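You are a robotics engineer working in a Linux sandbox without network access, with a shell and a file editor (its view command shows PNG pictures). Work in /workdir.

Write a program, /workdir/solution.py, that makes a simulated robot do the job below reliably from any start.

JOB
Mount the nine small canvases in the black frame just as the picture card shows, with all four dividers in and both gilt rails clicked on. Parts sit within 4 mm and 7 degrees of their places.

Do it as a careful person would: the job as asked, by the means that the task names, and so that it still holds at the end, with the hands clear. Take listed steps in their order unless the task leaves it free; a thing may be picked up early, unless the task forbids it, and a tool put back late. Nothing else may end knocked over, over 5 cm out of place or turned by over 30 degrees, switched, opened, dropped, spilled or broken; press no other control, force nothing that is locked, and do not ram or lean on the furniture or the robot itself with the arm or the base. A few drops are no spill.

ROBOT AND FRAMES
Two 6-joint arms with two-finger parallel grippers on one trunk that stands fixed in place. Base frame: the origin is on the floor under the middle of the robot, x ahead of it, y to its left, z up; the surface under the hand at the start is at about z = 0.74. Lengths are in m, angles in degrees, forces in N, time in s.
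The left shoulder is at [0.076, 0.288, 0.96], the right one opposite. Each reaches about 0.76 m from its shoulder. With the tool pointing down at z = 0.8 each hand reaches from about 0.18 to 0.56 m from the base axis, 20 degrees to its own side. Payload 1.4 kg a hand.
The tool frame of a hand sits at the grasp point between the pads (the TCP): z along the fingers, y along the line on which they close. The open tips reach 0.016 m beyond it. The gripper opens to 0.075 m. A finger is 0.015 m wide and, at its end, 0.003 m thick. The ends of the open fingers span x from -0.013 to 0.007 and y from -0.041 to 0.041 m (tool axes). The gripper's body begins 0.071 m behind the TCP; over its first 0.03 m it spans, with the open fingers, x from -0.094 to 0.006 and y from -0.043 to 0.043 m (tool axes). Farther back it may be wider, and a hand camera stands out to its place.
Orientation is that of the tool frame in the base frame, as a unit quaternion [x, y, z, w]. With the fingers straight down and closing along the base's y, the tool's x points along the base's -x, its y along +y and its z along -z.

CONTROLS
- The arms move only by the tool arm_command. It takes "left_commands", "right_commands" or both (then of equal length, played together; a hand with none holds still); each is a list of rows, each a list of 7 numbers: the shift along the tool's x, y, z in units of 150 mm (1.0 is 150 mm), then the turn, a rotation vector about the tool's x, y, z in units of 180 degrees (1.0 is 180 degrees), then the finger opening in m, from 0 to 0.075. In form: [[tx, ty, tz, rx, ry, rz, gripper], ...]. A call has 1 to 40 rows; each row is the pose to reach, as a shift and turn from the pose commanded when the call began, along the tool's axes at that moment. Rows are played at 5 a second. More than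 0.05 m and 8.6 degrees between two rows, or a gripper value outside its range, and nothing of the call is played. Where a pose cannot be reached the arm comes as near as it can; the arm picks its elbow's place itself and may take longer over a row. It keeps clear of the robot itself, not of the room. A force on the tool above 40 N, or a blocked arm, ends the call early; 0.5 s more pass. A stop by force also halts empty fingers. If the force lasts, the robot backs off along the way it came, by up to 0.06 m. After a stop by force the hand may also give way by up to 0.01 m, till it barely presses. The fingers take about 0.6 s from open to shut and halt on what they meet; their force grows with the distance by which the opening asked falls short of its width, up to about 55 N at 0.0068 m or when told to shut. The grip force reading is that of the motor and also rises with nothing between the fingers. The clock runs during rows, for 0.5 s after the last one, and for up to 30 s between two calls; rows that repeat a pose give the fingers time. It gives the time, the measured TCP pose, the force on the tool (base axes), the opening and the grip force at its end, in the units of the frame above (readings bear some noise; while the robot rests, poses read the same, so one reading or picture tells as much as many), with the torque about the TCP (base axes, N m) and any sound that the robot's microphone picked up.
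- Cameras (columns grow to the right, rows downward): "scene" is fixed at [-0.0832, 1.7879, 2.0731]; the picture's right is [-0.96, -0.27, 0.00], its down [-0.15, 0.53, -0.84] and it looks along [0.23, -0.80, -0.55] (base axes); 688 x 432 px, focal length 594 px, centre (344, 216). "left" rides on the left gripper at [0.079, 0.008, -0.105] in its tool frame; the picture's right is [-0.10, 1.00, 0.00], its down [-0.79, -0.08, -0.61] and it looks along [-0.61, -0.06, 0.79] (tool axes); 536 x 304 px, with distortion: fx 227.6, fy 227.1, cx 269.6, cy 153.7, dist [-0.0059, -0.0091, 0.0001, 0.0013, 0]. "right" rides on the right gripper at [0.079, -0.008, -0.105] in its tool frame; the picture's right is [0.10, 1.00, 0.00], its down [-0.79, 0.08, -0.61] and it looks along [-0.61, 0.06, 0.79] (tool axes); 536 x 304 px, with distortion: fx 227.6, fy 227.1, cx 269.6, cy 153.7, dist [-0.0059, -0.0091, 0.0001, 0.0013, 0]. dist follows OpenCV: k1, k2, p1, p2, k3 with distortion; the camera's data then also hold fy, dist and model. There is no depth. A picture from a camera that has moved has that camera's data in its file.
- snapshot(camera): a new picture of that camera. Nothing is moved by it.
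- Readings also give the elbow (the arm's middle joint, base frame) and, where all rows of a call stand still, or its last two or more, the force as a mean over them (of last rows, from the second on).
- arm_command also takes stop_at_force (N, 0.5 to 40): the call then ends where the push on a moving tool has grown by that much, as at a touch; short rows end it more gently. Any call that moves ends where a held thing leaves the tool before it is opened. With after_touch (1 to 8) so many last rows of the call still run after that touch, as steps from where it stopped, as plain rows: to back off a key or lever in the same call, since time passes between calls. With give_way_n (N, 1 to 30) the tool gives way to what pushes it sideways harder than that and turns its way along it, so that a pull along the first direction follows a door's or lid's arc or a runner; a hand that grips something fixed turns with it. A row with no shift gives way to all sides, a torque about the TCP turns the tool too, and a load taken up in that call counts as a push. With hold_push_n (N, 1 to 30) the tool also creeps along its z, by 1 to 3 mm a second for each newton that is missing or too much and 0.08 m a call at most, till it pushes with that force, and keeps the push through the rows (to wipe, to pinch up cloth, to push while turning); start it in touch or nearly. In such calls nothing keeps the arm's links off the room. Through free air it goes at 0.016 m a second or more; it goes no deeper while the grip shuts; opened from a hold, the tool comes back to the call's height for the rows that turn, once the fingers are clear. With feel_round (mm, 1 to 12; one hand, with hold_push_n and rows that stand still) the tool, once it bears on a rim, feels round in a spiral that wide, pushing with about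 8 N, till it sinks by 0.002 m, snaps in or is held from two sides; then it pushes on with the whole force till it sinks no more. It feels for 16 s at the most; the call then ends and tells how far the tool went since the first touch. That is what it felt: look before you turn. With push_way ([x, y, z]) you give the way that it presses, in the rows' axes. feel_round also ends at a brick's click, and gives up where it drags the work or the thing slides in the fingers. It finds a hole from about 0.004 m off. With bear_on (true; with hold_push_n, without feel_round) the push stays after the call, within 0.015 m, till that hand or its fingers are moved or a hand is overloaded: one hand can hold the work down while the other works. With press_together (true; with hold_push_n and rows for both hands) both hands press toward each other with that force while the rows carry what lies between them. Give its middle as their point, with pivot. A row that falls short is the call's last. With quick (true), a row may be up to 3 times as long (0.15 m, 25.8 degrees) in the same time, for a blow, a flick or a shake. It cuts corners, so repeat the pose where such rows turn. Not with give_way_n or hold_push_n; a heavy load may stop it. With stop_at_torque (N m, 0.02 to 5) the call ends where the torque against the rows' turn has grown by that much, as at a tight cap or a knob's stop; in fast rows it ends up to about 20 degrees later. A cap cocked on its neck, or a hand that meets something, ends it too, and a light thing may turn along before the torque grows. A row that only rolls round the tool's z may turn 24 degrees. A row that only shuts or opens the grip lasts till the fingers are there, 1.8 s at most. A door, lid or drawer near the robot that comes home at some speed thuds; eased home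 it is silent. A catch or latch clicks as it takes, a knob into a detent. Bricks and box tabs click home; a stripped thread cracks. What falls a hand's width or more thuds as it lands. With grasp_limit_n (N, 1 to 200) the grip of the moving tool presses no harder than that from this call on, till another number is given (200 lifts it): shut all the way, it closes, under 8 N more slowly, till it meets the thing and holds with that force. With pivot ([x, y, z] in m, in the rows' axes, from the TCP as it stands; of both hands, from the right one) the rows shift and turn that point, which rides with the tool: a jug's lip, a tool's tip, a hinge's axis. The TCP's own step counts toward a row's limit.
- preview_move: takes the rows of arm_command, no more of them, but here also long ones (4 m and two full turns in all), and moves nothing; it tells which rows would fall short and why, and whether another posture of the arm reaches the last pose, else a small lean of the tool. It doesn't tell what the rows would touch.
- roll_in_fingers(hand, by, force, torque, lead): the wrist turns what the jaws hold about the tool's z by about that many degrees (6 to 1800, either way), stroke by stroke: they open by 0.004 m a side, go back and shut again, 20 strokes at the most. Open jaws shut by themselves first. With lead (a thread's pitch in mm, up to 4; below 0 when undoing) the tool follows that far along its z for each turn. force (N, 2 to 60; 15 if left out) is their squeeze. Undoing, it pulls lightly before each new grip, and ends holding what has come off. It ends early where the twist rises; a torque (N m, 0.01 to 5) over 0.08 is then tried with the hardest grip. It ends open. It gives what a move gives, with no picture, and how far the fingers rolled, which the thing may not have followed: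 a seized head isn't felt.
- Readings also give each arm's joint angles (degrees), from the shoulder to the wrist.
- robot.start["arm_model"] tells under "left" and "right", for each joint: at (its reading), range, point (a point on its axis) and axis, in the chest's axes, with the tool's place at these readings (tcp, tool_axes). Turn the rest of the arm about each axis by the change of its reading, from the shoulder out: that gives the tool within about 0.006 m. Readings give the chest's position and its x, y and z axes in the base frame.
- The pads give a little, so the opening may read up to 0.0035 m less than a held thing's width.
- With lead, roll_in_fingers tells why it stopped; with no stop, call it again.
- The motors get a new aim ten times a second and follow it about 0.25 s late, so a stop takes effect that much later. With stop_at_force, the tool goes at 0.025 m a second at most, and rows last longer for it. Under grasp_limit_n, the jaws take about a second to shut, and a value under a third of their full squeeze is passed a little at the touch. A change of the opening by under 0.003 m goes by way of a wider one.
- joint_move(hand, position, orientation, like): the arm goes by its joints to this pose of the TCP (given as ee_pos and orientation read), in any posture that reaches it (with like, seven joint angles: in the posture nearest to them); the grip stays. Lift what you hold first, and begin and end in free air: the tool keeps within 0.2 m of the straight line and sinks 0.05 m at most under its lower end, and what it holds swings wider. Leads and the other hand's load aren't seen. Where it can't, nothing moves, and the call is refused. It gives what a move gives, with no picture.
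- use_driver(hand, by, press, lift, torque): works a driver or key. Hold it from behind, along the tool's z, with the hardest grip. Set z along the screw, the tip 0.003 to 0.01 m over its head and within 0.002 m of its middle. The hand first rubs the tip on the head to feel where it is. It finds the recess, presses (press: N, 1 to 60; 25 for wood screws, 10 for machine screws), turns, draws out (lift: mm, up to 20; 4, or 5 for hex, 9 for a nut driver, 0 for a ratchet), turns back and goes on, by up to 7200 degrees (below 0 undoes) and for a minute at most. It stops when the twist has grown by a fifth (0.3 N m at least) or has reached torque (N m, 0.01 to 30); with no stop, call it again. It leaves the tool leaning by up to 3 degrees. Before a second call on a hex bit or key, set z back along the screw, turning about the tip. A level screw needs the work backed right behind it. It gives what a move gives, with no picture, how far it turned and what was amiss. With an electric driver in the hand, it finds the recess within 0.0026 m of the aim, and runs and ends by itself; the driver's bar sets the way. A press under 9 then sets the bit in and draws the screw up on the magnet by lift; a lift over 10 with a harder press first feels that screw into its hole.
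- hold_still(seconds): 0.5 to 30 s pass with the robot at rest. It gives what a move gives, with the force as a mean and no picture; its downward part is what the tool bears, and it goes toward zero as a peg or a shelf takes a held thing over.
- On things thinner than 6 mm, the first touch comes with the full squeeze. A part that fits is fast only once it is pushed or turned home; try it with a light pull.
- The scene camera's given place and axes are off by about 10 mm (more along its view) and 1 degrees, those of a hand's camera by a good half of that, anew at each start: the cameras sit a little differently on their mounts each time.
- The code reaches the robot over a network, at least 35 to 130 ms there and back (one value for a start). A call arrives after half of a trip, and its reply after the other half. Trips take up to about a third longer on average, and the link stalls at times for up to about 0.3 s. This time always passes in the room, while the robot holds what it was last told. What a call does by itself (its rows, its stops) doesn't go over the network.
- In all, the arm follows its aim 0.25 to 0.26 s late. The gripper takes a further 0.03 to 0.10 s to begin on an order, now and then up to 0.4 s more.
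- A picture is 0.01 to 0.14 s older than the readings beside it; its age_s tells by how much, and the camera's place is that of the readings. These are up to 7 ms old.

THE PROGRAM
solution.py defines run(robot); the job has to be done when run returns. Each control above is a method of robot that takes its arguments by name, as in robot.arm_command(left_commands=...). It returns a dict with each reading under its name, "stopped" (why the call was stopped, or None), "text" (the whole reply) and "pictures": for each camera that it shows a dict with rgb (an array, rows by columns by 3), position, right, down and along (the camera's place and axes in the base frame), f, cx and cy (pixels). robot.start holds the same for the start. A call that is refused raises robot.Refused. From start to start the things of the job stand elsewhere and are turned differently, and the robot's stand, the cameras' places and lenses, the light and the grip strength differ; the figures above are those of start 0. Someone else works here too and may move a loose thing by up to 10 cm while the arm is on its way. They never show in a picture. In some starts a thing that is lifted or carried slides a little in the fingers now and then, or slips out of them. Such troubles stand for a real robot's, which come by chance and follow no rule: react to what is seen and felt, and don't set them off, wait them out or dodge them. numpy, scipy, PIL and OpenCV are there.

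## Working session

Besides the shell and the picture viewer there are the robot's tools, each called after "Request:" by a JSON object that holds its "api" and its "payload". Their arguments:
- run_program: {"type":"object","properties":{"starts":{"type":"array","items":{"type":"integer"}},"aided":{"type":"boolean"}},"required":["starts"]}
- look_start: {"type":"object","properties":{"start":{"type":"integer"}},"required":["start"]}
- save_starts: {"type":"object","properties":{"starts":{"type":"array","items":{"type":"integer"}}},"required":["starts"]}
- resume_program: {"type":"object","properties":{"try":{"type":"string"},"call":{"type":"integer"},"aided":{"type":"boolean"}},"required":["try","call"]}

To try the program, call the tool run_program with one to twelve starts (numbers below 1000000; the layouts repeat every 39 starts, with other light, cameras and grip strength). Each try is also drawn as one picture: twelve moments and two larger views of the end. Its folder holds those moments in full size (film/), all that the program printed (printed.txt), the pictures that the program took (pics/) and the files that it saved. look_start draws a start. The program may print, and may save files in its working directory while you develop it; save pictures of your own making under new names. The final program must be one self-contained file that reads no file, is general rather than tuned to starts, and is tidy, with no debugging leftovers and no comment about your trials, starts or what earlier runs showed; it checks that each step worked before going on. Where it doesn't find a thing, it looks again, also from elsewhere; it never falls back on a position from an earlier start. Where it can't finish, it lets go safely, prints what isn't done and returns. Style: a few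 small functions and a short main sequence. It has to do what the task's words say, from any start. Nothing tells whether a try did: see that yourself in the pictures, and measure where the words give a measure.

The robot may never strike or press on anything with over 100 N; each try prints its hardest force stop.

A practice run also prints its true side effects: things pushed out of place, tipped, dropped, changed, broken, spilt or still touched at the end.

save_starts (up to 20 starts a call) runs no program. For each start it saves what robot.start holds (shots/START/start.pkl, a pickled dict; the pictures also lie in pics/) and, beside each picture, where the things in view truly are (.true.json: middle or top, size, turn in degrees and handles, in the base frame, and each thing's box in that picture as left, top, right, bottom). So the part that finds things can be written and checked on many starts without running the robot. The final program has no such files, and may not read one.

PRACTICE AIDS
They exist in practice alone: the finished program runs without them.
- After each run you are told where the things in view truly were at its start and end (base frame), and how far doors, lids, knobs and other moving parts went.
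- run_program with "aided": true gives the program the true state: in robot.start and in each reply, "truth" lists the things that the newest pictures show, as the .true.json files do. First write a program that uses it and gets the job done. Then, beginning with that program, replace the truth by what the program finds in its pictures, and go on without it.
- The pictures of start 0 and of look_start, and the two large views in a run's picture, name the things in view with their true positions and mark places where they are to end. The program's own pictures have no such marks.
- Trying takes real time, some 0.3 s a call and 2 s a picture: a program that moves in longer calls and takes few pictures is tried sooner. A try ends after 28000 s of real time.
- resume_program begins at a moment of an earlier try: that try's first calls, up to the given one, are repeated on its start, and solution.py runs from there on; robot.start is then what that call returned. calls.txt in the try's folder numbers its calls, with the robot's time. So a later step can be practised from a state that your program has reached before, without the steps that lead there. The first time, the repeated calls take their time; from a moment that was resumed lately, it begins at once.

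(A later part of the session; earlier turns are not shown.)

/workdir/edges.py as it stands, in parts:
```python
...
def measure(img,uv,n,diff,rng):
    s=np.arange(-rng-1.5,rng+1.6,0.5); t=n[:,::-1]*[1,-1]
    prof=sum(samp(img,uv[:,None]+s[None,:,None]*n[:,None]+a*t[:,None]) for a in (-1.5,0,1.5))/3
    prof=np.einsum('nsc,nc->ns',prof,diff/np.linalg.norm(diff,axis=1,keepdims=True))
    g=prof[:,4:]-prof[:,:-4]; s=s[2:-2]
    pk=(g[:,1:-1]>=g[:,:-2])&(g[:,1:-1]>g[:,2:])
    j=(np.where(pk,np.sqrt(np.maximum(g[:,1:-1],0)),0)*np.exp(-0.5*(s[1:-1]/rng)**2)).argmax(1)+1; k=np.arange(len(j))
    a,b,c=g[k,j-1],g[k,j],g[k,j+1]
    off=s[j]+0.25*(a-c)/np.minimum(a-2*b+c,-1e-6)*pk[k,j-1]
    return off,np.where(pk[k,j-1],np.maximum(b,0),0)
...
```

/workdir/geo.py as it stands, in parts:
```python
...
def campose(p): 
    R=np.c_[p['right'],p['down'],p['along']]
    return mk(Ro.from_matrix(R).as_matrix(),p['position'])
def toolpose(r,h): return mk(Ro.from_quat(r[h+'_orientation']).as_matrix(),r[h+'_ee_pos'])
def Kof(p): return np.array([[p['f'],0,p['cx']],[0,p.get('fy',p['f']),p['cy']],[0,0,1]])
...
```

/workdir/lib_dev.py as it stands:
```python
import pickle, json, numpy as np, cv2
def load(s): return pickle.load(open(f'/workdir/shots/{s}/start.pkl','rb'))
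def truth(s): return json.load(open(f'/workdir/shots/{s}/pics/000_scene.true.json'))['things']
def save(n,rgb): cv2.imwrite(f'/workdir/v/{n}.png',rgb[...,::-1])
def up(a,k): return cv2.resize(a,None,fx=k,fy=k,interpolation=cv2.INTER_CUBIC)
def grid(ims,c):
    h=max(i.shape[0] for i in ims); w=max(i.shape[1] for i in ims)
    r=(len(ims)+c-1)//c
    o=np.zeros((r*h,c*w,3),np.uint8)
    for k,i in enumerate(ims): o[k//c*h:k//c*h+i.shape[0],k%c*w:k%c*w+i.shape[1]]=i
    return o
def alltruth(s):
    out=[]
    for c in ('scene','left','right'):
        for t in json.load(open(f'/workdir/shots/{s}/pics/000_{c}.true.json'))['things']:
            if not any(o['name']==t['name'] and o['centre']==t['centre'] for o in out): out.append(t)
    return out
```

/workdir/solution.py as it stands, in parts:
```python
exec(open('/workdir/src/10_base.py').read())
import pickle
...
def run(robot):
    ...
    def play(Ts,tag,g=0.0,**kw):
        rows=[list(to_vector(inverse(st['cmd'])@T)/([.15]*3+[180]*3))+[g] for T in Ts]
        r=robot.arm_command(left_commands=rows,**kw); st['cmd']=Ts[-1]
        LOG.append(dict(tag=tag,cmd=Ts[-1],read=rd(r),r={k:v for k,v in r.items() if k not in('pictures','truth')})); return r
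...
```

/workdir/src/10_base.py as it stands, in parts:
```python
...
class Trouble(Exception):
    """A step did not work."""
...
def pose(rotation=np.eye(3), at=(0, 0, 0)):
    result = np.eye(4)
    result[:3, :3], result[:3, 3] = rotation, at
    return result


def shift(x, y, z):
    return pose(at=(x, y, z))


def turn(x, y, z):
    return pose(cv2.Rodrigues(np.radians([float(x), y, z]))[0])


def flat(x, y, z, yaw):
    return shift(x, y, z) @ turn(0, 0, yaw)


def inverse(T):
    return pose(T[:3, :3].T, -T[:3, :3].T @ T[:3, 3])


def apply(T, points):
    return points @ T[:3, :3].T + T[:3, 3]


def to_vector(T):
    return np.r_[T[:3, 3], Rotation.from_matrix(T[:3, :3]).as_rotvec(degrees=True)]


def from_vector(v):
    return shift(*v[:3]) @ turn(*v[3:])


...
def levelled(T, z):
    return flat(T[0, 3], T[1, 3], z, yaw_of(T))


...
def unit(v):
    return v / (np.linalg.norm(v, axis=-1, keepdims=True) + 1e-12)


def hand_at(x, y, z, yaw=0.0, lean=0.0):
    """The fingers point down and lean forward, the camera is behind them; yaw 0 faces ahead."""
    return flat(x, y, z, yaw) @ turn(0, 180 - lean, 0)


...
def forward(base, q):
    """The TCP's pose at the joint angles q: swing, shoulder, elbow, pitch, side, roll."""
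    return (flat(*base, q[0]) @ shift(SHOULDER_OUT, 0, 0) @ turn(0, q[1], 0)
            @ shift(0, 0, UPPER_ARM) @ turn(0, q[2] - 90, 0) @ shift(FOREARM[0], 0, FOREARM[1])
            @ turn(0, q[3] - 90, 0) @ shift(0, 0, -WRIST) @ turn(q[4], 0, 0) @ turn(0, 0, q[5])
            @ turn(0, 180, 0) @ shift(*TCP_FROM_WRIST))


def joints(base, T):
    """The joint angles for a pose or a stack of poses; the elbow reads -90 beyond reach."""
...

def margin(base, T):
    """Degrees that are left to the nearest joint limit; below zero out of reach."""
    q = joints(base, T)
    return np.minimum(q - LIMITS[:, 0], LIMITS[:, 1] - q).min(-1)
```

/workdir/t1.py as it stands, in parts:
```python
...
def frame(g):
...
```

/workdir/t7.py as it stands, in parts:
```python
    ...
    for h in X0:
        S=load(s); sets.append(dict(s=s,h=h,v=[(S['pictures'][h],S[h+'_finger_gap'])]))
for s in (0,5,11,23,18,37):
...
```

```bash
cd /workdir && cat > src/20_shapes.py <<'E'


# ---------------------------------------------------------------- the things, as boxes

class Shape:
    """A body of boxes (x0, x1, y0, y1, z0, z1 in mm, colour), with points along its edges."""

    def __init__(self, boxes, step=0.004):
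        self.boxes = np.array([np.sort(np.reshape(b[:6], (3, 2))).T for b in boxes]) / 1000
        self.colours = np.array([b[6] for b in boxes], float)
        self.half = self.boxes[:, 1, :2].max(0)
        self.height = self.boxes[:, 1, 2].max()
        points, axes = [], []
        for (low, high), axis, u, v in itertools.product(self.boxes, range(3), (0, 1), (0, 1)):
            count = int((high - low)[axis] / step + 0.5)
            points += [low + np.roll([(k + 0.5) / count, u, v], axis) * (high - low)
                       for k in range(count)]
            axes += [axis] * count
        points, axes, eye = np.array(points), np.array(axes), np.eye(3)
        filled = 0
        for u, v in itertools.product((-2e-5, 2e-5), repeat=2):
            near = (points + u * eye[(axes + 1) % 3] + v * eye[(axes + 2) % 3])[:, None]
            filled += ((near > self.boxes[:, 0]) & (near < self.boxes[:, 1])).all(2).any(1)
        self.points, self.tangents = points[filled % 2 == 1], eye[axes[filled % 2 == 1]]

    def hit(self, origin, rays):
        """Where each ray first meets the body (as a multiple of the ray) and the colour there."""
        slopes = (1 / np.where(np.abs(rays) < 1e-9, 1e-9, rays)).astype(np.float32)[:, None]
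        boxes = (self.boxes - origin).astype(np.float32)
        first, second = boxes[:, 0] * slopes, boxes[:, 1] * slopes
        entries = np.minimum(first, second)
        enter, leave = entries.max(2), np.maximum(first, second).min(2)
        reach = np.where((enter <= leave) & (enter > 0), enter, np.inf)
        rows, box = np.arange(len(rays)), reach.argmin(1)
        colour = self.colours[box]
        shade = np.where(colour.max(1) < 70, 0.25, 0.55)
        light = np.where(entries[rows, box].argmax(1) == 2, 1, shade)
        return reach[rows, box], colour * light[:, None]


BENCH_GREY, BLACK, BACKING, WOOD = (130, 132, 135), (50, 50, 54), (90, 90, 94), (120, 75, 30)
GREY, WHITE, GOLD = (145, 145, 150), (205, 203, 192), (190, 155, 45)


def between_notches(end, width):
    return (-end, -33 - width / 2), (-33 + width / 2, 33 - width / 2), (33 + width / 2, end)


def frame_boxes():
    boxes = [(-92.5, 92.5, -92.5, 92.5, 0, 6, BACKING), (-35.3, 35.3, -118.3, -103.8, 16, 16.3, GOLD)]
    for s in (1, -1):
        boxes += [(-122, 122, s * 99.5, s * 122, 0, 16, BLACK),
                  (s * 105.5, s * 122, -99.5, 99.5, 0, 16, BLACK),
                  (-105.5, 105.5, s * 92.5, s * 99.5, 0, 6, BLACK),
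                  (s * 92.5, s * 105.5, -92.5, 92.5, 0, 11, BLACK)]
        boxes += [(a, b, s * 92.5, s * 99.5, 6, 16, BLACK) for a, b in between_notches(105.5, 15)]
        boxes += [(s * 92.5, s * 105.5, a, b, 11, 16, BLACK) for a, b in between_notches(92.5, 15)]
    return boxes


FRAME = Shape(frame_boxes())
SHORT = Shape([(-7, 7, -98, 98, 0, 5, GREY)]
              + [(-7, 7, a, b, 5, 10, GREY) for a, b in between_notches(98, 16)], 0.002)
LONG = Shape([(-7, 7, -104, 104, 5, 10, WHITE)]
             + [(-7, 7, a, b, 0, 5, WHITE) for a, b in between_notches(91.5, 16)], 0.002)
RAIL = Shape([(-9, 9, -100, 100, 0, 14, GOLD)], 0.002)
REST = Shape([(-85, 85, -70, 70, 0, 4, WOOD), (-85, 85, 60, 70, 4, 12, WOOD),
              (-85, 85, -70, -60, 4, 12, WOOD)])
E
cat > src/30_view.py <<'E'


# ---------------------------------------------------------------- pictures

FINGER_OUTLINE = np.array([(-50.2, 2.3, -35.9), (-7.3, -0.2, 12.4), (4.9, 0.5, 15.9), (6.4, 2.6, 14),
                           (6.1, 7.6, -12.4), (6.4, 23, -50.2), (11.7, 19.8, -60.9)]) / 1000
FINGER_ROOT = np.array([(6, 0, -60), (-60, 0, -60), (6, 0, 15)]) / 1000


def sample(image, pixels):
    flat_pixels = pixels.astype(np.float32).reshape(len(pixels), -1, 2)
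    values = cv2.remap(image, flat_pixels, None, cv2.INTER_LINEAR, borderMode=cv2.BORDER_REPLICATE)
    return values.reshape(pixels.shape[:-1] + image.shape[2:])


def find_edges(image, pixels, normals, contrast, search):
    """The offset along each normal to the best step of the given colour, and its strength."""
    steps = np.arange(-search - 1.5, search + 1.6, 0.5)
    line = pixels[:, None] + steps[None, :, None] * normals[:, None]
    along = normals[:, None, ::-1] * [1, -1]
    profile = np.mean([sample(image, line + a * along) for a in (-1.5, 0, 1.5)], 0)
    profile = np.einsum('nsc,nc->ns', profile, unit(contrast))
    slope, steps = profile[:, 4:] - profile[:, :-4], steps[3:-3]
    before, here, after = slope[:, :-2], slope[:, 1:-1], slope[:, 2:]
    strength = np.where((here >= before) & (here > after), np.maximum(here, 0), 0)
    best = (np.sqrt(strength) * np.exp(-0.5 * (steps / search) ** 2)).argmax(1)
    a, b, c, strength = (v[np.arange(len(best)), best] for v in (before, here, after, strength))
    return steps[best] + 0.25 * (a - c) / np.minimum(a - 2 * b + c, -1e-6) * (strength > 0), strength


class View:
    """A hand camera's picture, with the camera's pose in the base frame."""

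    def __init__(self, picture, hand, mount, gap):
        self.picture, self.hand, self.camera, self.gap = picture, hand, hand @ mount, gap
        self.rgb = picture['rgb'].astype(np.float32)
        self.sharp, self.soft = (cv2.GaussianBlur(self.rgb, (0, 0), s) for s in (0.7, 1.3))
        hidden = np.zeros(self.rgb.shape[:2], np.uint8)
        hidden[228:, 60:-60] = 1
        for side in (1, -1):
            finger = (np.r_[FINGER_OUTLINE, FINGER_ROOT] + [0, gap / 2, 0]) * [1, side, 1]
            cv2.fillConvexPoly(hidden, cv2.convexHull(np.int32(self.pixels(apply(hand, finger)))), 1)
        self.clear = 1 - cv2.dilate(hidden, np.ones((9, 9), np.uint8))
        self.clear[:3], self.clear[-3:], self.clear[:, :3], self.clear[:, -3:] = 0, 0, 0, 0

    def project(self, points):
        """Pixels of points in the camera's own frame; those behind it land far outside."""
        lens = self.picture
        k1, k2, p1, p2 = lens['dist'][:4]
        ahead = points[..., 2] > 0.02
        x, y = (np.where(ahead, points[..., k] / np.maximum(points[..., 2], 0.02), 9) for k in (0, 1))
        r2 = np.minimum(x * x + y * y, 3)
        k = 1 + k1 * r2 + k2 * r2 * r2
        return np.stack([(x * k + 2 * p1 * x * y + p2 * (r2 + 2 * x * x)) * lens['f'] + lens['cx'],
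                         (y * k + 2 * p2 * x * y + p1 * (r2 + 2 * y * y)) * lens['fy'] + lens['cy']], -1)

    def pixels(self, points):
        return self.project(apply(inverse(self.camera), points))

    def shows(self, pixels):
        return sample(self.clear, pixels) > 0

    def on_plane(self, pixels, z):
        """The points at height z that are seen at these pixels."""
        lens = self.picture
        matrix = np.array([[lens['f'], 0, lens['cx']], [0, lens['fy'], lens['cy']], [0, 0, 1]])
        rays = cv2.undistortPoints(np.reshape(pixels, (-1, 1, 2)).astype(float), matrix,
                                   np.array(lens['dist'], float))[:, 0]
        rays = np.c_[rays, np.ones(len(rays))] @ self.camera[:3, :3].T
        return self.camera[:3, 3] + rays * (z - self.camera[2, 3]) / np.minimum(rays[:, 2:], -1e-3)

    def cast(self, scene, rays):
        """Depth and colour that the bodies of a scene, (shape, pose), give along camera rays."""
        depth, colour = np.full(len(rays), np.inf), np.tile(np.array(BENCH_GREY, float), (len(rays), 1))
        for shape, T in scene:
            camera = inverse(T) @ self.camera
            reach, surface = shape.hit(camera[:3, 3], rays @ camera[:3, :3].T)
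            nearer = reach < depth
            depth[nearer], colour[nearer] = reach[nearer], surface[nearer]
        return depth, colour

    def edges(self, shape, T, others):
        """The edge points that should show: points, their normals in the picture, the step."""
        scene, local = [(shape, T), *others], inverse(self.camera) @ T
        points = apply(local, shape.points)
        keep = np.flatnonzero(self.shows(self.project(points)))
        keep = keep[self.cast(scene, points[keep])[0] > 0.998]
        points = points[keep]
        along = unit(self.project(points + 1e-4 * shape.tangents[keep] @ local[:3, :3].T)
                     - self.project(points))
        normals = along[:, ::-1] * [1, -1]
        pixel = np.c_[normals, np.zeros(len(keep))] / self.picture['f']
        rays = np.concatenate([points / points[:, 2:] + s * pixel for s in (-2, -0.3, 0.3, 2)])
        a, b, c, d = self.cast(scene, rays)[1].reshape(4, -1, 3)
        step = np.linalg.norm(c - b, axis=1)
        clean = (step > 20) & (np.linalg.norm([a - b, d - c], axis=2).max(0) < 0.35 * step)
        return shape.points[keep[clean]], normals[clean], (c - b)[clean]

    def fit(self, shape, guess, spread, others=(), searches=(12, 8, 5, 3, 2), start=None):
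        """Moves a shape onto its edges in the picture. The spread (m, degrees, own axes) tells
        how far the guess may be off. Gives the pose and the share of edge points that agree."""
        T = guess if start is None else start
        prior = np.diag(np.r_[spread[:3], np.radians(spread[3:])] ** -2.0)
        for search in searches:
            points, normals, contrast = self.edges(shape, T, others)
            if len(points) < 12:
                return T, 0.0
            pixels = self.pixels(apply(T, points))
            offsets, strength = find_edges(self.sharp if search < 8 else self.soft,
                                           pixels, normals, contrast, search)
            found, trust = pixels + offsets[:, None] * normals, np.minimum(strength / 25, 1) ** 2
            for round_ in range(5):
                local = inverse(self.camera) @ T
                seen = apply(local, points)
                error = np.sum((found - self.project(seen)) * normals, 1)
                pull = np.c_[normals, -np.sum(normals * seen[:, :2], 1) / seen[:, 2]]
                pull = self.picture['f'] * pull / seen[:, 2:] @ local[:3, :3]
                jacobian = np.c_[pull, np.cross(points, pull)]
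                scale = max(search / (2 + round_), 0.5)
                weighted = jacobian.T * trust / (1 + (error / scale) ** 2) ** 2 / scale ** 2
                back = to_vector(inverse(T) @ guess)
                step = np.linalg.solve(weighted @ jacobian + prior,
                                       weighted @ error + prior @ np.r_[back[:3], np.radians(back[3:])])
                T = T @ from_vector(np.r_[step[:3], np.degrees(step[3:])])
        return T, float(np.mean(trust * (np.abs(error) < 1)))
E
cat > src/40_arm.py <<'E'


# ---------------------------------------------------------------- one arm

OPEN, TIP = 0.075, 0.016
SHAKE = np.array([1, 0.5, -0.7, 1, 1, 1])


class Arm:
    """Moves one hand in true coordinates: the motors' readings corrected by joint offsets."""

    def __init__(self, robot, name, side):
        self.robot, self.name, self.side = robot, name, side
        self.base = np.array([0.06, 0.3 * side, 0.96])
        self.offsets = np.zeros(6)
        self.note(robot.start)
        self.aim, self.opening = self.reading, self.gap
        lens = robot.start['pictures'][name]
        axes = Rotation.from_matrix(np.c_[lens['right'], lens['down'], lens['along']]).as_matrix()
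        self.mount = inverse(self.reading) @ pose(axes, lens['position'])

    def note(self, reply):
        self.reply = reply
        self.reading = pose(Rotation.from_quat(reply[self.name + '_orientation']).as_matrix(),
                            reply[self.name + '_ee_pos'])
        self.gap = reply[self.name + '_finger_gap']

    def corrected(self, T, sign=1):
        return forward(self.base, joints(self.base, T) + sign * self.offsets)

    @property
    def hand(self):
        return self.corrected(self.reading)

    @property
    def goal(self):
        return self.corrected(self.aim)

    def reaches(self, T):
        return margin(self.base, T, self.offsets)

    def look(self):
        picture = self.robot.snapshot(camera=self.name)['pictures'][self.name]
        return View(picture, self.hand, self.mount, self.gap)

    def play(self, poses, **options):
        """Plays true poses, one a row; tells whether they ran to the end."""
        aims = [self.corrected(T, -1) for T in poses]
        for first in range(0, len(aims), 40):
            part = aims[first:first + 40]
            rows = [[*(to_vector(inverse(self.aim) @ T) / np.repeat([0.15, 180], 3)), self.opening]
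                    for T in part]
            self.note(self.robot.arm_command(**{self.name + '_commands': rows}, **options))
            self.aim = self.reading if self.reply['stopped'] else part[-1]
            if self.reply['stopped']:
                return False
        return True

    def polar(self, T):
        x, y, z = T[:3, 3] - self.base
        swing = np.degrees(np.arctan2(y, x))
        upright = turn(0, 0, -swing) @ T @ turn(0, 180, 0)
        return np.r_[np.hypot(x, y), swing, z,
                     Rotation.from_matrix(upright[:3, :3]).as_euler('ZYX', degrees=True)]

    def path(self, *stops, step=0.025, start=None):
        """Rows through the given poses, swinging round the shoulder between them."""
        rows, last = [], self.goal if start is None else start
        for stop in stops:
            a, b = self.polar(last), self.polar(stop)
            length = np.linalg.norm([b[0] - a[0], np.radians(b[1] - a[1]) * max(a[0], b[0]), b[2] - a[2]])
            angle = np.linalg.norm(b[3:] - a[3:] + [b[1] - a[1], 0, 0])
            count = int(max(length / step, angle / 7)) + 1
            for r, swing, z, yaw, lean, side in np.linspace(a, b, count + 1)[1:]:
                rows.append(flat(*self.base, swing) @ flat(r, 0, z, yaw) @ turn(0, lean, 0)
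                            @ turn(side, 0, 0) @ turn(0, 180, 0))
            last = stop
        return rows

    def shaken(self, T, size, count):
        """Rows of a dying tremble about a pose, which frees the joints from their friction."""
        q = joints(self.base, T)
        return [forward(self.base, q + SHAKE * a * (-1) ** k)
                for k, a in enumerate(np.linspace(size, 0, count))]

    def move(self, *stops, step=0.025, settle=0.0):
        rows = self.path(*stops, step=step)
        rows += self.shaken(stops[-1], settle, 20) if settle else []
        if not self.play(rows + [stops[-1]] * 2):
            raise Trouble(f"the {self.name} arm was stopped: {self.reply['stopped']}")

    def fingers(self, opening, **options):
        self.opening = float(np.clip(opening, 0, OPEN))
        self.play([self.goal] * 4, **options)

    def find_mount(self):
        """Finds where the camera truly sits from the outline of the open fingers."""
        view = self.look()
        shares = [(k, (j + 0.5) / n) for k, n in enumerate((14, 3, 2, 14, 12, 6)) for j in range(n)]
        points = np.array([FINGER_OUTLINE[k] * (1 - s) + FINGER_OUTLINE[k + 1] * s for k, s in shares])
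        along = unit(np.array([FINGER_OUTLINE[k + 1] - FINGER_OUTLINE[k] for k, _ in shares]))
        points = points + [0, self.gap / 2, 0]
        points, along = np.r_[points, points * [1, -1, 1]], np.r_[along, along * [-1, 1, -1]]

        def outline(offset, points=points):
            return view.project(apply(inverse(self.mount), points - offset))

        normals = unit(outline(0, points + 1e-4 * along) - outline(0))[:, ::-1] * [1, -1]
        brightness = np.log(view.soft.mean(2) + 10)
        grid = np.array(list(itertools.product(np.arange(-0.018, 0.019, 0.0015), repeat=3)))
        pixels = outline(grid[:, None])
        steps = sample(brightness, pixels + 2 * normals) - sample(brightness, pixels - 2 * normals)
        offset = grid[np.clip(steps, -0.6, 0.6).mean(1).argmax()]
        for search in (4, 2, 2):
            found, strength = find_edges(view.sharp, outline(offset), normals,
                                         np.ones_like(points), search)
            found, trust = outline(offset) + found[:, None] * normals, np.minimum(strength / 40, 1)
            offset = least_squares(lambda o: trust * np.sum((found - outline(o)) * normals, 1),
                                   offset, loss='cauchy', f_scale=0.5, x_scale=0.001).x
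        self.mount = shift(*offset) @ self.mount

    def calibrate(self, sightings, frame):
        """Solves joint offsets and camera mount from (reading, frame in the camera) pairs."""
        spread = np.array([1.5, 1.5, 2, 3, 2, 4, 1, 1, 90] + [0.0005] * 3 + [0.4] * 3)
        angles = [joints(self.base, reading) for reading, _ in sightings]

        def mount(x):
            return shift(0, 0, TIP) @ from_vector(x[9:]) @ shift(0, 0, -TIP) @ self.mount

        def errors(scaled):
            x = scaled * spread
            misses = [to_vector(inverse(forward(self.base, q + x[:6])) @ frame @ flat(x[6], x[7], 0, x[8])
                                @ inverse(mount(x) @ seen)) for q, (_, seen) in zip(angles, sightings)]
            return np.r_[np.ravel(misses / np.repeat([0.001, 0.25], 3)), scaled]

        result = least_squares(errors, np.zeros(15), loss='soft_l1')
        x = result.x * spread
        self.offsets, self.mount = x[:6], mount(x)
        return frame @ flat(x[6], x[7], 0, x[8]), np.sqrt(np.mean(result.fun[:-15] ** 2))
E
python3 - <<'E'
import re
s=open('/workdir/src/10_base.py').read()
s=s.replace('''def margin(base, T):
    """Degrees that are left to the nearest joint limit; below zero out of reach."""
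    q = joints(base, T)
''','''def margin(base, T, offsets):
    """Degrees that are left to the nearest joint limit; below zero out of reach."""
    q = joints(base, T) - offsets
''')
open('/workdir/src/10_base.py','w').write(s)
E
cat > dev.py <<'E'
# dev harness: loads the sources, adds logging
import glob,pickle,time,os,sys,json
for _f in sorted(glob.glob('/workdir/src/[0-9]*.py')): exec(compile(open(_f).read(),_f,'exec'))
np.set_printoptions(suppress=True,linewidth=200,precision=2)
def mm(T): v=to_vector(T); return np.r_[v[:3]*1000,v[3:]].round(2)
def say(*a):
    with open('log.txt','a') as f: print(*a,file=f)
def draw(view,items,K=2,gam=0.6):
    im=cv2.resize((255*(view.rgb/255.)**gam).astype(np.uint8),None,fx=K,fy=K,interpolation=cv2.INTER_CUBIC)
    for i,(s,T) in enumerate(items):
        P,n,c=view.edges(s,T,items[:i]+items[i+1:])
        if len(P)==0: continue
        uv=view.pixels(apply(T,P)); off,st=find_edges(view.sharp,uv,n,c,2)
        for u,o,w in zip(uv,off,st):
            cv2.circle(im,tuple(np.round(((u+.5)*K-.5)*8).astype(int)),6,(0,255,0) if abs(o)<1 and w>10 else (255,0,0),-1,cv2.LINE_AA,3)
    return im
def wr(n,im): cv2.imwrite(n,im[...,::-1])
def things(arm):
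    return arm.robot.snapshot(camera=arm.name)['truth']
def tpose(t): return flat(t['centre'][0],t['centre'][1],t['foot_top_z'][0],t['yaw'])
E
python3 - <<'E'
from lib_dev import *
print({tuple(t['foot_top_z']) for s in range(39) for t in alltruth(s) if 'frame' in t['name']})
E
```

```text
{(0.74, 0.763)}
```

```bash
cd /workdir && cat > exp.py <<'E'
exec(open('/workdir/dev.py').read())
def viewpoint(point,yaw,lean,away,angle=24):
    hand=hand_at(0,0,0,yaw,lean); a=np.radians(angle)
    return shift(*(point-apply(hand,np.array([.079-away*np.sin(a),0,-.105+away*np.cos(a)]))))@hand
def calib(arm,F):
    arm.find_mount(); arm.opening=0; S=[]; c=F[:3,3]; d=c-arm.base; rad=np.degrees(np.arctan2(d[1],d[0]))
    for yaw,lean,away in ((0,0,.3),(0,0,.22),(-60,0,.25),(-25,22,.30),(25,22,.25),(60,0,.25),(0,10,.4)):
        T=viewpoint(c,rad+yaw,lean,away,28)
        for k in range(20):
            if arm.reaches(T)<8: T=shift(*(-unit(d*[1,1,0])*.01))@T
        arm.move(T); v=arm.look()
        if not S: G,q=max((v.fit(FRAME,F,[.03,.03,.03,8,8,8],searches=(25,20,16,10,6,4,3,2),start=F@turn(0,0,a)) for a in(-5,0,5)),key=lambda x:x[1])
        else: G,q=v.fit(FRAME,F,[.015,.015,.015,4,4,4],searches=(16,10,6,4,3,2))
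        if q>.5:
            S.append((arm.reading,inverse(v.camera)@G)); m=arm.mount; F,e=arm.calibrate(S,F); m2=arm.mount; arm.mount=m
        say('calib',q,mm(inverse(F)@G),arm.offsets,e)
    arm.mount=m2
    return F
def grip(part,along,depth,height,back,lean):
    # hand pose in the part's frame; faces +y (back=0) or -y (180); fingers' lowest point depth below the top
    a=np.radians(lean); low=TIP*np.cos(a)+.006*abs(np.sin(a))
    return turn(0,0,90+back)@hand_at(-along-TIP*np.sin(a),0,height-depth+low,0,lean)
def where(t): return (t['name'],t['centre'],t['yaw'],t['tilt'])
def pick(arm,shape,P,G,width,others=()):
    arm.opening=width+.018
    arm.move(shift(0,0,.07)@P@G); arm.move(shift(0,0,.035)@P@G); v=arm.look()
    Q,q=v.fit(shape,P,[.006,.006,.002,.5,.5,3],others); say('pre',q,mm(inverse(P)@Q)); wr('pre%d.png'%time.time(),draw(v,[(shape,Q)]))
    P=levelled(Q,P[2,3]); arm.move(shift(0,0,.015)@P@G,P@G,step=.008,settle=.8); say('at',mm(inverse(P@G)@arm.hand))
    arm.fingers(0); say('gap',arm.gap,arm.reply[arm.name+'_grip_force'],mm(inverse(P@G)@arm.hand))
    v=arm.look(); Q,q=v.fit(shape,P,[.003,.003,.002,.5,.5,2],others); H=inverse(v.hand)@Q; say('held',q,mm(G@H))
    arm.move(shift(0,0,.035)@P@G,step=.01); v=arm.look(); Q,q=v.fit(shape,v.hand@H,[.001,.004,.002,3,.5,1]); H=inverse(v.hand)@Q; say('lifted',q,mm(G@H),arm.gap)
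    wr('held%d.png'%time.time(),draw(v,[(shape,Q)]))
    return H
def measure(arm,shape,H,F,place,placed,tag):
    v=arm.look(); pl=[(s,F@T) for s,T in placed]
    G,q=v.fit(FRAME,F,[.004,.004,.003,1,1,1],[(shape,v.hand@H)]+pl)
    Q,q2=v.fit(shape,v.hand@H,[.001,.003,.001,2,.5,1],[(FRAME,G)]+[(s,G@T) for s,T in placed],searches=(5,3,2,2))
    E=inverse(G@place)@Q
    say(tag,'q %.2f %.2f'%(q,q2),'frame',mm(inverse(F)@G),'inhand',mm(inverse(v.hand@H)@Q),'ERR',mm(E),'F',arm.reply[arm.name+'_contact_force'],'lag',((arm.hand-arm.goal)[:3,3]*1000).round(1))
    wr('m%d_%s.png'%(time.time(),tag),draw(v,[(FRAME,G),(shape,Q)]+[(s,G@T) for s,T in placed]))
    return G,inverse(v.hand)@Q,E
E
cat > solution.py <<'E'
exec(open('/workdir/exp.py').read())
def run(robot):
    L,R=Arm(robot,'left',1),Arm(robot,'right',-1); tr=robot.start['truth']
    F=tpose([t for t in tr if 'frame' in t['name']][0])
    R.move(hand_at(.25,-.5,.95,-45))
    F=calib(L,F)
    D=sorted([t for t in things(L)+tr if t['name']=='short divider'],key=lambda t:t['centre'][1]); P=tpose(D[0]); say(where(D[0]))
    G=grip(SHORT,.056,.007,.010,0,0)
    H=pick(L,SHORT,P,G,.014)
    place=flat(.033,0,.006,0)
    tgt=lambda dz:F@shift(0,0,dz)@place@inverse(H)
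    L.move(tgt(.04)); F,H,E=measure(L,SHORT,H,F,place,[],'high')
    for k in range(4):
        L.move(tgt(.016),step=.01,settle=1.2); F,H,E=measure(L,SHORT,H,F,place,[],'hover')
    for dz in (.012,.009,.006,.003,0,-.003,-.006):
        L.move(tgt(dz),step=.002); measure(L,SHORT,H,F,place,[],'down%d'%(dz*1000))
    say(L.reply['text'])
    L.fingers(.03); L.move(tgt(.06)); v=L.look(); wr('end.png',draw(v,[]))
E
```

```text
(no output)
```

Request:
{"api": "run_program", "payload": {"starts": [23], "aided": true}}

```text
start 23: the program crashed; ended at 36 s after 26 calls; force stops 0; side effects: mo short1 is still touched; picture: runs/008_start23/film.png
truly, at the start (base frame, m): floater frame middle [0.388, -0.085, 0.751], turned -90.0 degrees; short divider middle [0.383, 0.218, 0.757], turned -91.0 degrees; long divider middle [0.382, 0.174, 0.757], turned -91.0 degrees; short divider middle [0.381, 0.13, 0.757], turned -91.0 degrees; long divider middle [0.38, 0.086, 0.757], turned -91.0 degrees; moon canvas middle [0.608, -0.274, 0.751], turned 115.0 degrees; cloud canvas middle [0.266, -0.512, 0.751], turned 58.0 degrees; bird canvas middle [0.4, -0.255, 0.751], turned 71.0 degrees; mountain canvas middle [0.47, -0.498, 0.751], turned -155.0 degrees; sun canvas middle [0.298, -0.27, 0.751], turned 18.0 degrees; barn canvas middle [0.406, -0.402, 0.751], turned -173.0 degrees; lake canvas middle [0.213, -0.305, 0.751], turned -142.0 degrees; tree canvas middle [0.513, -0.307, 0.751], turned 153.0 degrees; field canvas middle [0.212, -0.201, 0.751], turned -126.0 degrees; gilt rail middle [0.369, 0.275, 0.747], turned -89.0 degrees; gilt rail middle [0.536, 0.375, 0.747], turned -104.0 degrees
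truly, at the end (base frame, m): floater frame middle [0.388, -0.085, 0.751], turned -90.0 degrees; short divider middle [0.383, 0.218, 0.757], turned -91.0 degrees; long divider middle [0.382, 0.174, 0.757], turned -91.0 degrees; short divider middle [0.379, 0.131, 0.788], turned -91.0 degrees; long divider middle [0.38, 0.086, 0.757], turned -91.0 degrees; moon canvas middle [0.608, -0.274, 0.751], turned 115.0 degrees; cloud canvas middle [0.266, -0.512, 0.751], turned 58.0 degrees; bird canvas middle [0.4, -0.255, 0.751], turned 71.0 degrees; mountain canvas middle [0.47, -0.498, 0.751], turned -155.0 degrees; sun canvas middle [0.298, -0.27, 0.751], turned 18.0 degrees; barn canvas middle [0.406, -0.402, 0.751], turned -173.0 degrees; lake canvas middle [0.213, -0.305, 0.751], turned -142.0 degrees; tree canvas middle [0.513, -0.307, 0.751], turned 153.0 degrees; field canvas middle [0.212, -0.201, 0.751], turned -126.0 degrees; gilt rail middle [0.369, 0.275, 0.747], turned -89.0 degrees; gilt rail middle [0.536, 0.375, 0.747], turned -104.0 degrees
Traceback (most recent call last):
  File "solution.py", line 12, in run
    L.move(tgt(.04)); F,H,E=measure(L,SHORT,H,F,place,[],'high')
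    ~~~~~~^^^^^^^^^^
  File "/workdir/src/40_arm.py", line 89, in move
    if not self.play(rows + [stops[-1]] * 2):
           ~~~~~~~~~^^^^^^^^^^^^^^^^^^^^^^^^
  File "/workdir/src/40_arm.py", line 53, in play
    self.note(self.robot.arm_command(**{self.name + '_commands': rows}, **options))
              ~~~~~~~~~~~~~~~~~~~~~~^^^^^^^^^^^^^^^^^^^^^^^^^^^^^^^^^^^^^^^^^^^^^^
Refused: row 12 steps farther than a row can; nothing moved
```

```bash
cd /workdir && d=$(ls -d runs/* | tail -1); cat $d/log.txt | grep -v -E '^(right_|chest)'; ls $d
```

```text
calib 0.8679208122561131 [-6.27 -2.99  2.37 -0.3   0.83 -0.  ] [-0.    0.34  0.12 -1.28 -0.25  0.01] 0.01942303443649795
calib 0.8860595288962199 [ 1.01  0.15 -0.51 -0.11 -0.17  1.41] [ 0.   -0.1   0.85 -1.53 -0.17 -1.35] 0.28490454362502093
calib 0.888004647433412 [-0.68 -1.42 -0.19 -0.29 -0.19 -0.34] [-0.   -0.13  0.85 -1.72 -0.02 -1.13] 0.3286559249804312
calib 0.9687400989198325 [-1.97  1.4  -0.37 -0.47 -0.68  2.14] [ 0.    0.11  0.36 -1.51 -0.01 -3.2 ] 0.62356604558437
calib 0.8755084344194193 [ 2.12  2.1   2.37  0.94 -0.65  0.54] [ 0.   -0.04  0.65 -1.46 -0.25 -3.47] 0.7872438769341489
calib 0.9265249930696376 [ 1.04  1.81 -0.27  0.39 -0.7  -0.21] [-0.   -0.03  0.6  -1.2  -0.28 -3.17] 0.8459582423023378
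calib 0.9315985311840108 [ 1.    0.85  0.26  0.17 -0.08 -0.04] [-0.   -0.06  0.63 -1.21 -0.3  -3.06] 0.8183719712048252
('short divider', [0.381, 0.13, 0.757], -91.0, 0)
pre 0.911362475356601 [ 0.77  2.57 -4.5   0.79 -0.79  0.01]
at [-0.17  0.65 -0.45  0.01  0.05  0.01]
gap 0.0123 50.1 [-0.08  0.25 -0.45  0.01  0.05  0.01]
held 0.7909059177847421 [ 0.16 -1.57 -3.5   0.38 -0.35  0.3 ]
lifted 0.9092895267451574 [ 0.49  0.68 -4.43  3.01 -0.53  0.09] 0.0123
calls.txt
film
film.png
held1797986080.png
log.txt
pics
pre1797986073.png
printed.txt
solution.py
```

```bash
cd /workdir && d=$(ls -d runs/* | tail -1); python3 -c "
from lib_dev import *
import glob
save('a',grid([cv2.imread(f)[...,::-1] for f in glob.glob('$d/pre*.png')+glob.glob('$d/held*.png')],1))"; cat $d/calls.txt | cut -c1-200 | tail -8
```

```text
18 25.4 s arm_command
19 26.8 s arm_command
20 26.9 s snapshot
21 32.9 s arm_command
22 34.4 s arm_command
23 34.5 s snapshot
24 36.3 s arm_command
25 36.3 s snapshot
```

View /workdir/v/a.png

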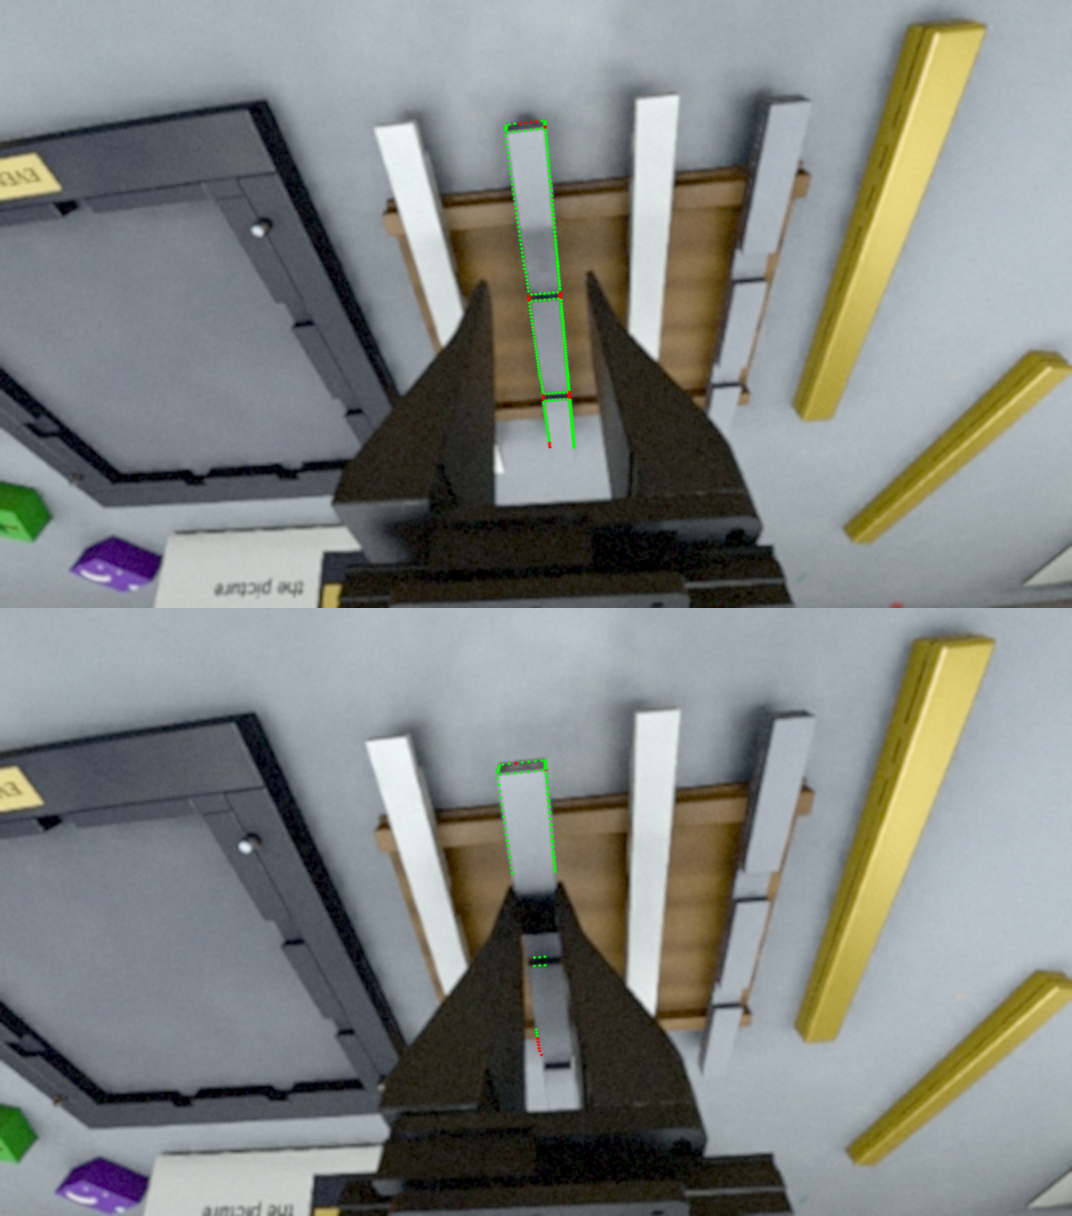

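```bash
cd /workdir && python3 - <<'E'
s=open('src/40_arm.py').read()
s=s.replace('''        aims = [self.corrected(T, -1) for T in poses]
''','''        if self.reaches(np.array(poses)).min() < -3:
            raise Trouble(f'the {self.name} arm does not reach there')
        aims = [self.corrected(T, -1) for T in poses]
''')
open('src/40_arm.py','w').write(s)
s=open('exp.py').read()
s=s.replace("P=levelled(Q,P[2,3]); arm","P=levelled(Q,Q[2,3]); arm")
s=s.replace("((0,0,.3),(0,0,.22),(-60,0,.25),(-25,22,.30),(25,22,.25),(60,0,.25),(0,10,.4))","((0,0,.3),(0,0,.22),(-60,0,.25),(-25,22,.30),(0,22,.24),(60,0,.25),(0,15,.36),(0,28,.3))")
s+='''
def lean_for(arm,mk,poses):
    for lean in range(0,45,5):
        if min(arm.reaches(shift(0,0,dz)@P@mk(lean)) for P in poses for dz in (0,.04))>14: return lean
    raise Trouble('no lean')
'''
open('exp.py','w').write(s)
s=open('solution.py').read()
s=s.replace('''    G=grip(SHORT,.056,.007,.010,0,0)
''','''    place=flat(.033,0,.006,0); mk=lambda l:grip(SHORT,.056,.008,.010,0,l); l=lean_for(L,mk,[P,F@place]); G=mk(l); say('lean',l)
''')
open('solution.py','w').write(s)
E
```

```text
(no output)
```

Request:
{"api": "run_program", "payload": {"starts": [23], "aided": true}}

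```text
start 23: the program ran to its end; ended at 78 s after 54 calls; force stops 0; side effects: none; picture: runs/009_start23/film.png
truly, at the start (base frame, m): floater frame middle [0.388, -0.085, 0.751], turned -90.0 degrees; short divider middle [0.383, 0.218, 0.757], turned -91.0 degrees; long divider middle [0.382, 0.174, 0.757], turned -91.0 degrees; short divider middle [0.381, 0.13, 0.757], turned -91.0 degrees; long divider middle [0.38, 0.086, 0.757], turned -91.0 degrees; moon canvas middle [0.608, -0.274, 0.751], turned 115.0 degrees; cloud canvas middle [0.266, -0.512, 0.751], turned 58.0 degrees; bird canvas middle [0.4, -0.255, 0.751], turned 71.0 degrees; mountain canvas middle [0.47, -0.498, 0.751], turned -155.0 degrees; sun canvas middle [0.298, -0.27, 0.751], turned 18.0 degrees; barn canvas middle [0.406, -0.402, 0.751], turned -173.0 degrees; lake canvas middle [0.213, -0.305, 0.751], turned -142.0 degrees; tree canvas middle [0.513, -0.307, 0.751], turned 153.0 degrees; field canvas middle [0.212, -0.201, 0.751], turned -126.0 degrees; gilt rail middle [0.369, 0.275, 0.747], turned -89.0 degrees; gilt rail middle [0.536, 0.375, 0.747], turned -104.0 degrees
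truly, at the end (base frame, m): floater frame middle [0.388, -0.085, 0.751], turned -90.0 degrees; short divider middle [0.383, 0.217, 0.757], turned -91.0 degrees; long divider middle [0.382, 0.173, 0.757], turned -91.0 degrees; short divider middle [0.388, -0.118, 0.751], turned -90.0 degrees; long divider middle [0.38, 0.085, 0.757], turned -91.0 degrees; moon canvas middle [0.608, -0.274, 0.751], turned 115.0 degrees; cloud canvas middle [0.266, -0.512, 0.751], turned 58.0 degrees; bird canvas middle [0.4, -0.255, 0.751], turned 71.0 degrees; mountain canvas middle [0.47, -0.498, 0.751], turned -155.0 degrees; sun canvas middle [0.298, -0.27, 0.751], turned 18.0 degrees; barn canvas middle [0.406, -0.402, 0.751], turned -173.0 degrees; lake canvas middle [0.213, -0.305, 0.751], turned -142.0 degrees; tree canvas middle [0.513, -0.307, 0.751], turned 153.0 degrees; field canvas middle [0.212, -0.201, 0.751], turned -126.0 degrees; gilt rail middle [0.369, 0.275, 0.747], turned -89.0 degrees; gilt rail middle [0.536, 0.375, 0.747], turned -104.0 degrees
```

```bash
cd /workdir && d=$(ls -d runs/* | tail -1); cat $d/log.txt | grep -v -E '^(right_|chest)'; ls $d
```

```text
calib 0.8678321181143221 [-6.73 -3.56  2.52 -0.38  0.88 -0.  ] [-0.    0.37  0.13 -1.4  -0.22  0.01] 0.02062979055342382
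calib 0.8508344554509303 [ 0.73  0.07 -0.81 -0.15 -0.04  0.66] [ 0.   -0.18  1.02 -1.77 -0.16 -0.59] 0.28001279470725216
calib 0.8952552266846386 [ 0.4  -0.97 -0.16 -0.07 -0.34 -0.26] [-0.   -0.2   1.03 -1.82  0.12 -0.47] 0.3187459522901414
calib 0.9586406878578189 [-2.46  1.02 -0.66 -0.64 -0.73  2.8 ] [ 0.    0.13  0.35 -1.54  0.14 -3.17] 0.7063617438207874
calib 0.9300283075943713 [ 2.09  0.35  1.25  0.66 -0.5   0.24] [ 0.    0.07  0.47 -1.49  0.04 -3.3 ] 0.8081957335159731
calib 0.920146279322828 [ 1.14  2.61 -0.45  0.6  -0.61 -0.01] [-0.    0.04  0.48 -1.17 -0.16 -3.17] 0.8867386432147435
calib 0.92307558908147 [ 0.87  1.63  0.45  0.25 -0.19  0.12] [ 0.    0.01  0.52 -1.17 -0.18 -3.18] 0.855419934523719
calib 0.9174171330523698 [ 0.68  1.47  0.08  0.15 -0.58  0.42] [ 0.    0.02  0.5  -1.15 -0.19 -3.29] 0.8871683677436263
('short divider', [0.381, 0.13, 0.757], -91.0, 0)
lean 10
pre 0.8524983514251074 [ 0.37  4.36 -3.98  1.   -0.6  -0.16]
at [ 0.03  0.3  -0.58 -0.23 -0.19  0.06]
gap 0.0126 49.8 [-0.17  0.3  -0.54 -0.23 -0.19  0.06]
held 0.9358594145819767 [ 0.92 -0.63 -0.36  0.8  -0.56 -0.47]
lifted 0.7658561562209137 [ 1.02 -0.24 -0.1   1.32 -0.6  -0.48] 0.0126
high q 0.93 0.93 frame [ 1.89 -1.19  0.61  0.08 -0.76 -0.1 ] inhand [-0.07  0.74 -0.46  0.4  -0.25  0.13] ERR [-1.56  2.08 40.57  0.08  0.06  0.24] F [-1.6, 4.2, -0.1] lag [0.1 0.4 2.3]
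hover q 0.91 0.89 frame [-0.56  1.06  0.72  0.32  0.07  0.03] inhand [-0.26 -0.71  0.39 -0.47 -0.08  0.16] ERR [-1.21 -2.25 12.68 -0.95  0.03  0.16] F [1.1, -2.3, 0.4] lag [-0.5  1.4 -2.9]
hover q 0.91 0.88 frame [-0.34 -0.08 -0.32 -0.11  0.03  0.02] inhand [-0.11  0.13 -0.07  0.05 -0.14  0.14] ERR [-0.56 -0.29 14.46  0.01 -0.09  0.05] F [-0.3, 0.3, -1.2] lag [-0.4  0.8 -1.7]
hover q 0.92 0.96 frame [-0.03  0.13 -0.16 -0.02 -0.04 -0.01] inhand [-0.06 -0.18  0.12 -0.07 -0.1   0.06] ERR [ 0.28  0.39 17.18 -0.15 -0.15  0.11] F [-1.1, 2.0, 0.6] lag [ 0.7 -0.3  1. ]
hover q 0.92 0.94 frame [ 0.   -0.36  0.55  0.13  0.07 -0.  ] inhand [ 0.01 -0.12  0.09 -0.08 -0.06 -0.  ] ERR [-1.06 -0.31 14.7  -0.26 -0.04  0.01] F [-0.3, 1.2, -0.9] lag [-0.6  1.  -0.9]
down12 q 0.91 0.88 frame [-0.04 -0.19 -0.32 -0.09 -0.05 -0.  ] inhand [-0.01  0.06 -0.03  0.04 -0.04  0.02] ERR [-0.47  0.11 14.66 -0.12 -0.15  0.03] F [-1.6, 2.9, -0.3] lag [-0.   0.6  2.6]
down9 q 0.90 0.95 frame [ 0.67 -1.04 -0.59 -0.1  -0.01 -0.03] inhand [-0.04  0.02  0.    0.04 -0.06  0.05] ERR [-0.36  1.34 13.24  0.24 -0.19  0.09] F [-0.9, 1.1, 0.2] lag [ 0.2 -0.3  3.6]
down6 q 0.91 0.95 frame [ 0.54 -0.75 -0.48 -0.07  0.02 -0.02] inhand [-0.09 -0.09  0.06 -0.03 -0.05  0.06] ERR [-0.25  1.31  9.9   0.14 -0.21  0.08] F [-0.1, -1.3, 0.7] lag [ 0.6 -0.3  3.3]
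down3 q 0.88 0.86 frame [ 0.53 -0.7  -0.81 -0.13  0.01 -0.01] inhand [-0.06 -0.04  0.04  0.01 -0.05  0.05] ERR [-0.41  1.12  5.69  0.11 -0.1   0.08] F [-0.7, 1.7, 0.7] lag [ 0.5 -0.2  1.9]
down0 q 0.86 0.91 frame [ 0.38 -0.62 -0.31 -0.09  0.02 -0.  ] inhand [-0.   -0.12  0.1   0.01 -0.05  0.03] ERR [ 0.21  1.4   3.88  0.19 -0.22  0.04] F [0.4, -0.1, 0.6] lag [ 0.8 -0.5  3.4]
down-3 q 0.89 0.95 frame [ 0.07 -0.64 -0.55 -0.15 -0.04 -0.01] inhand [-0.11 -0.01  0.04  0.07 -0.08  0.11] ERR [-0.03  1.39  0.82  0.31 -0.19  0.12] F [-0.5, 1.6, -0.2] lag [ 0.7 -0.1  3.2]
down-6 q 0.88 0.96 frame [ 0.33 -0.63 -0.59 -0.14 -0.04 -0.03] inhand [-0.09 -0.02  0.04  0.07  0.03  0.1 ] ERR [ 0.55  1.81 -0.02  0.43 -0.19  0.12] F [0.0, 0.8, -0.3] lag [ 1.1 -0.8  5.2]
time_s: 74.2
left_ee_pos: [0.3326, -0.1217, 0.7688]
left_orientation: [-0.025, 0.996, 0.006, 0.081]
left_contact_force: [0.0, 0.8, -0.3]
left_mean force: [0.51, -0.41, 0.79]
left_torque: [0.0, 0.08, 0.03]
left_finger_gap: 0.0126
left_grip_force: 49.9
left_joint angles: [55.6, 65.5, 0.0, 51.1, 59.0, 98.2, 58.1]
left_elbow: [0.207, 0.0847, 1.0699]
left joints allow a turn about the tool's z of: [180.0, -60.0]
calls.txt
end.png
film
film.png
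held1797986205.png
log.txt
m1797986209_high.png
m1797986215_hover.png
m1797986221_hover.png
m1797986226_hover.png
m1797986230_hover.png
m1797986232_down12.png
m1797986234_down9.png
m1797986236_down6.png
m1797986238_down3.png
m1797986240_down0.png
m1797986242_down-3.png
m1797986244_down-6.png
pics
pre1797986196.png
printed.txt
solution.py
```

```bash
cd /workdir && cp solution.py exp_div.py && cat > solution.py <<'E'
exec(open('/workdir/exp.py').read())
def run(robot):
    L=Arm(robot,'left',1); rs=np.random.RandomState(1); L.opening=0
    def circ(T,r0,r1,per,n,z=0,yaw=0):
        return [shift(a*np.cos(2*np.pi*k/per),a*np.sin(2*np.pi*k/per),z*a*np.cos(2*np.pi*k/per))@T@turn(0,0,yaw*a*1000*np.cos(2*np.pi*k/per)) for k,a in enumerate(np.linspace(r0,r1,n)/1000)]
    def jt(T,a0,half,n):
        q=joints(L.base,T); return [forward(L.base,q+SHAKE*a*(-1)**(k//half)) for k,a in enumerate(np.linspace(a0,0,n))]
    pats=dict(c5p4n20=lambda T:circ(T,5,0,4,20),c4p6n24=lambda T:circ(T,4,0,6,24),c4p4n32=lambda T:circ(T,4,0,4,32),c5z=lambda T:circ(T,5,0,4,20,1),
      j2=lambda T:jt(T,2,1,30),j12=lambda T:jt(T,1.2,2,24),c5to2=lambda T:circ(T,5,1.5,4,16),c7p3=lambda T:circ(T,7,0,3,21),c5z2=lambda T:circ(T,5,0,5,25,-1.5),none=lambda T:[T])
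    P=hand_at(.46,.07,.80,0,10); L.move(P); out={k:[] for k in pats}
    for it in range(9):
        for k,f in pats.items():
            T=shift(*rs.randn(3)*.002)@P
            L.play([shift(*rs.randn(3)*.005)@T]*2+f(T)+[T]); out[k].append(np.r_[(L.hand-T)[:3,3]*1000,to_vector(L.hand@inverse(T))[3:]])
    for k,v in out.items(): say(k.ljust(8),'mean',np.mean(v,0),'sd',np.std(v,0))
E
```

```text
(no output)
```

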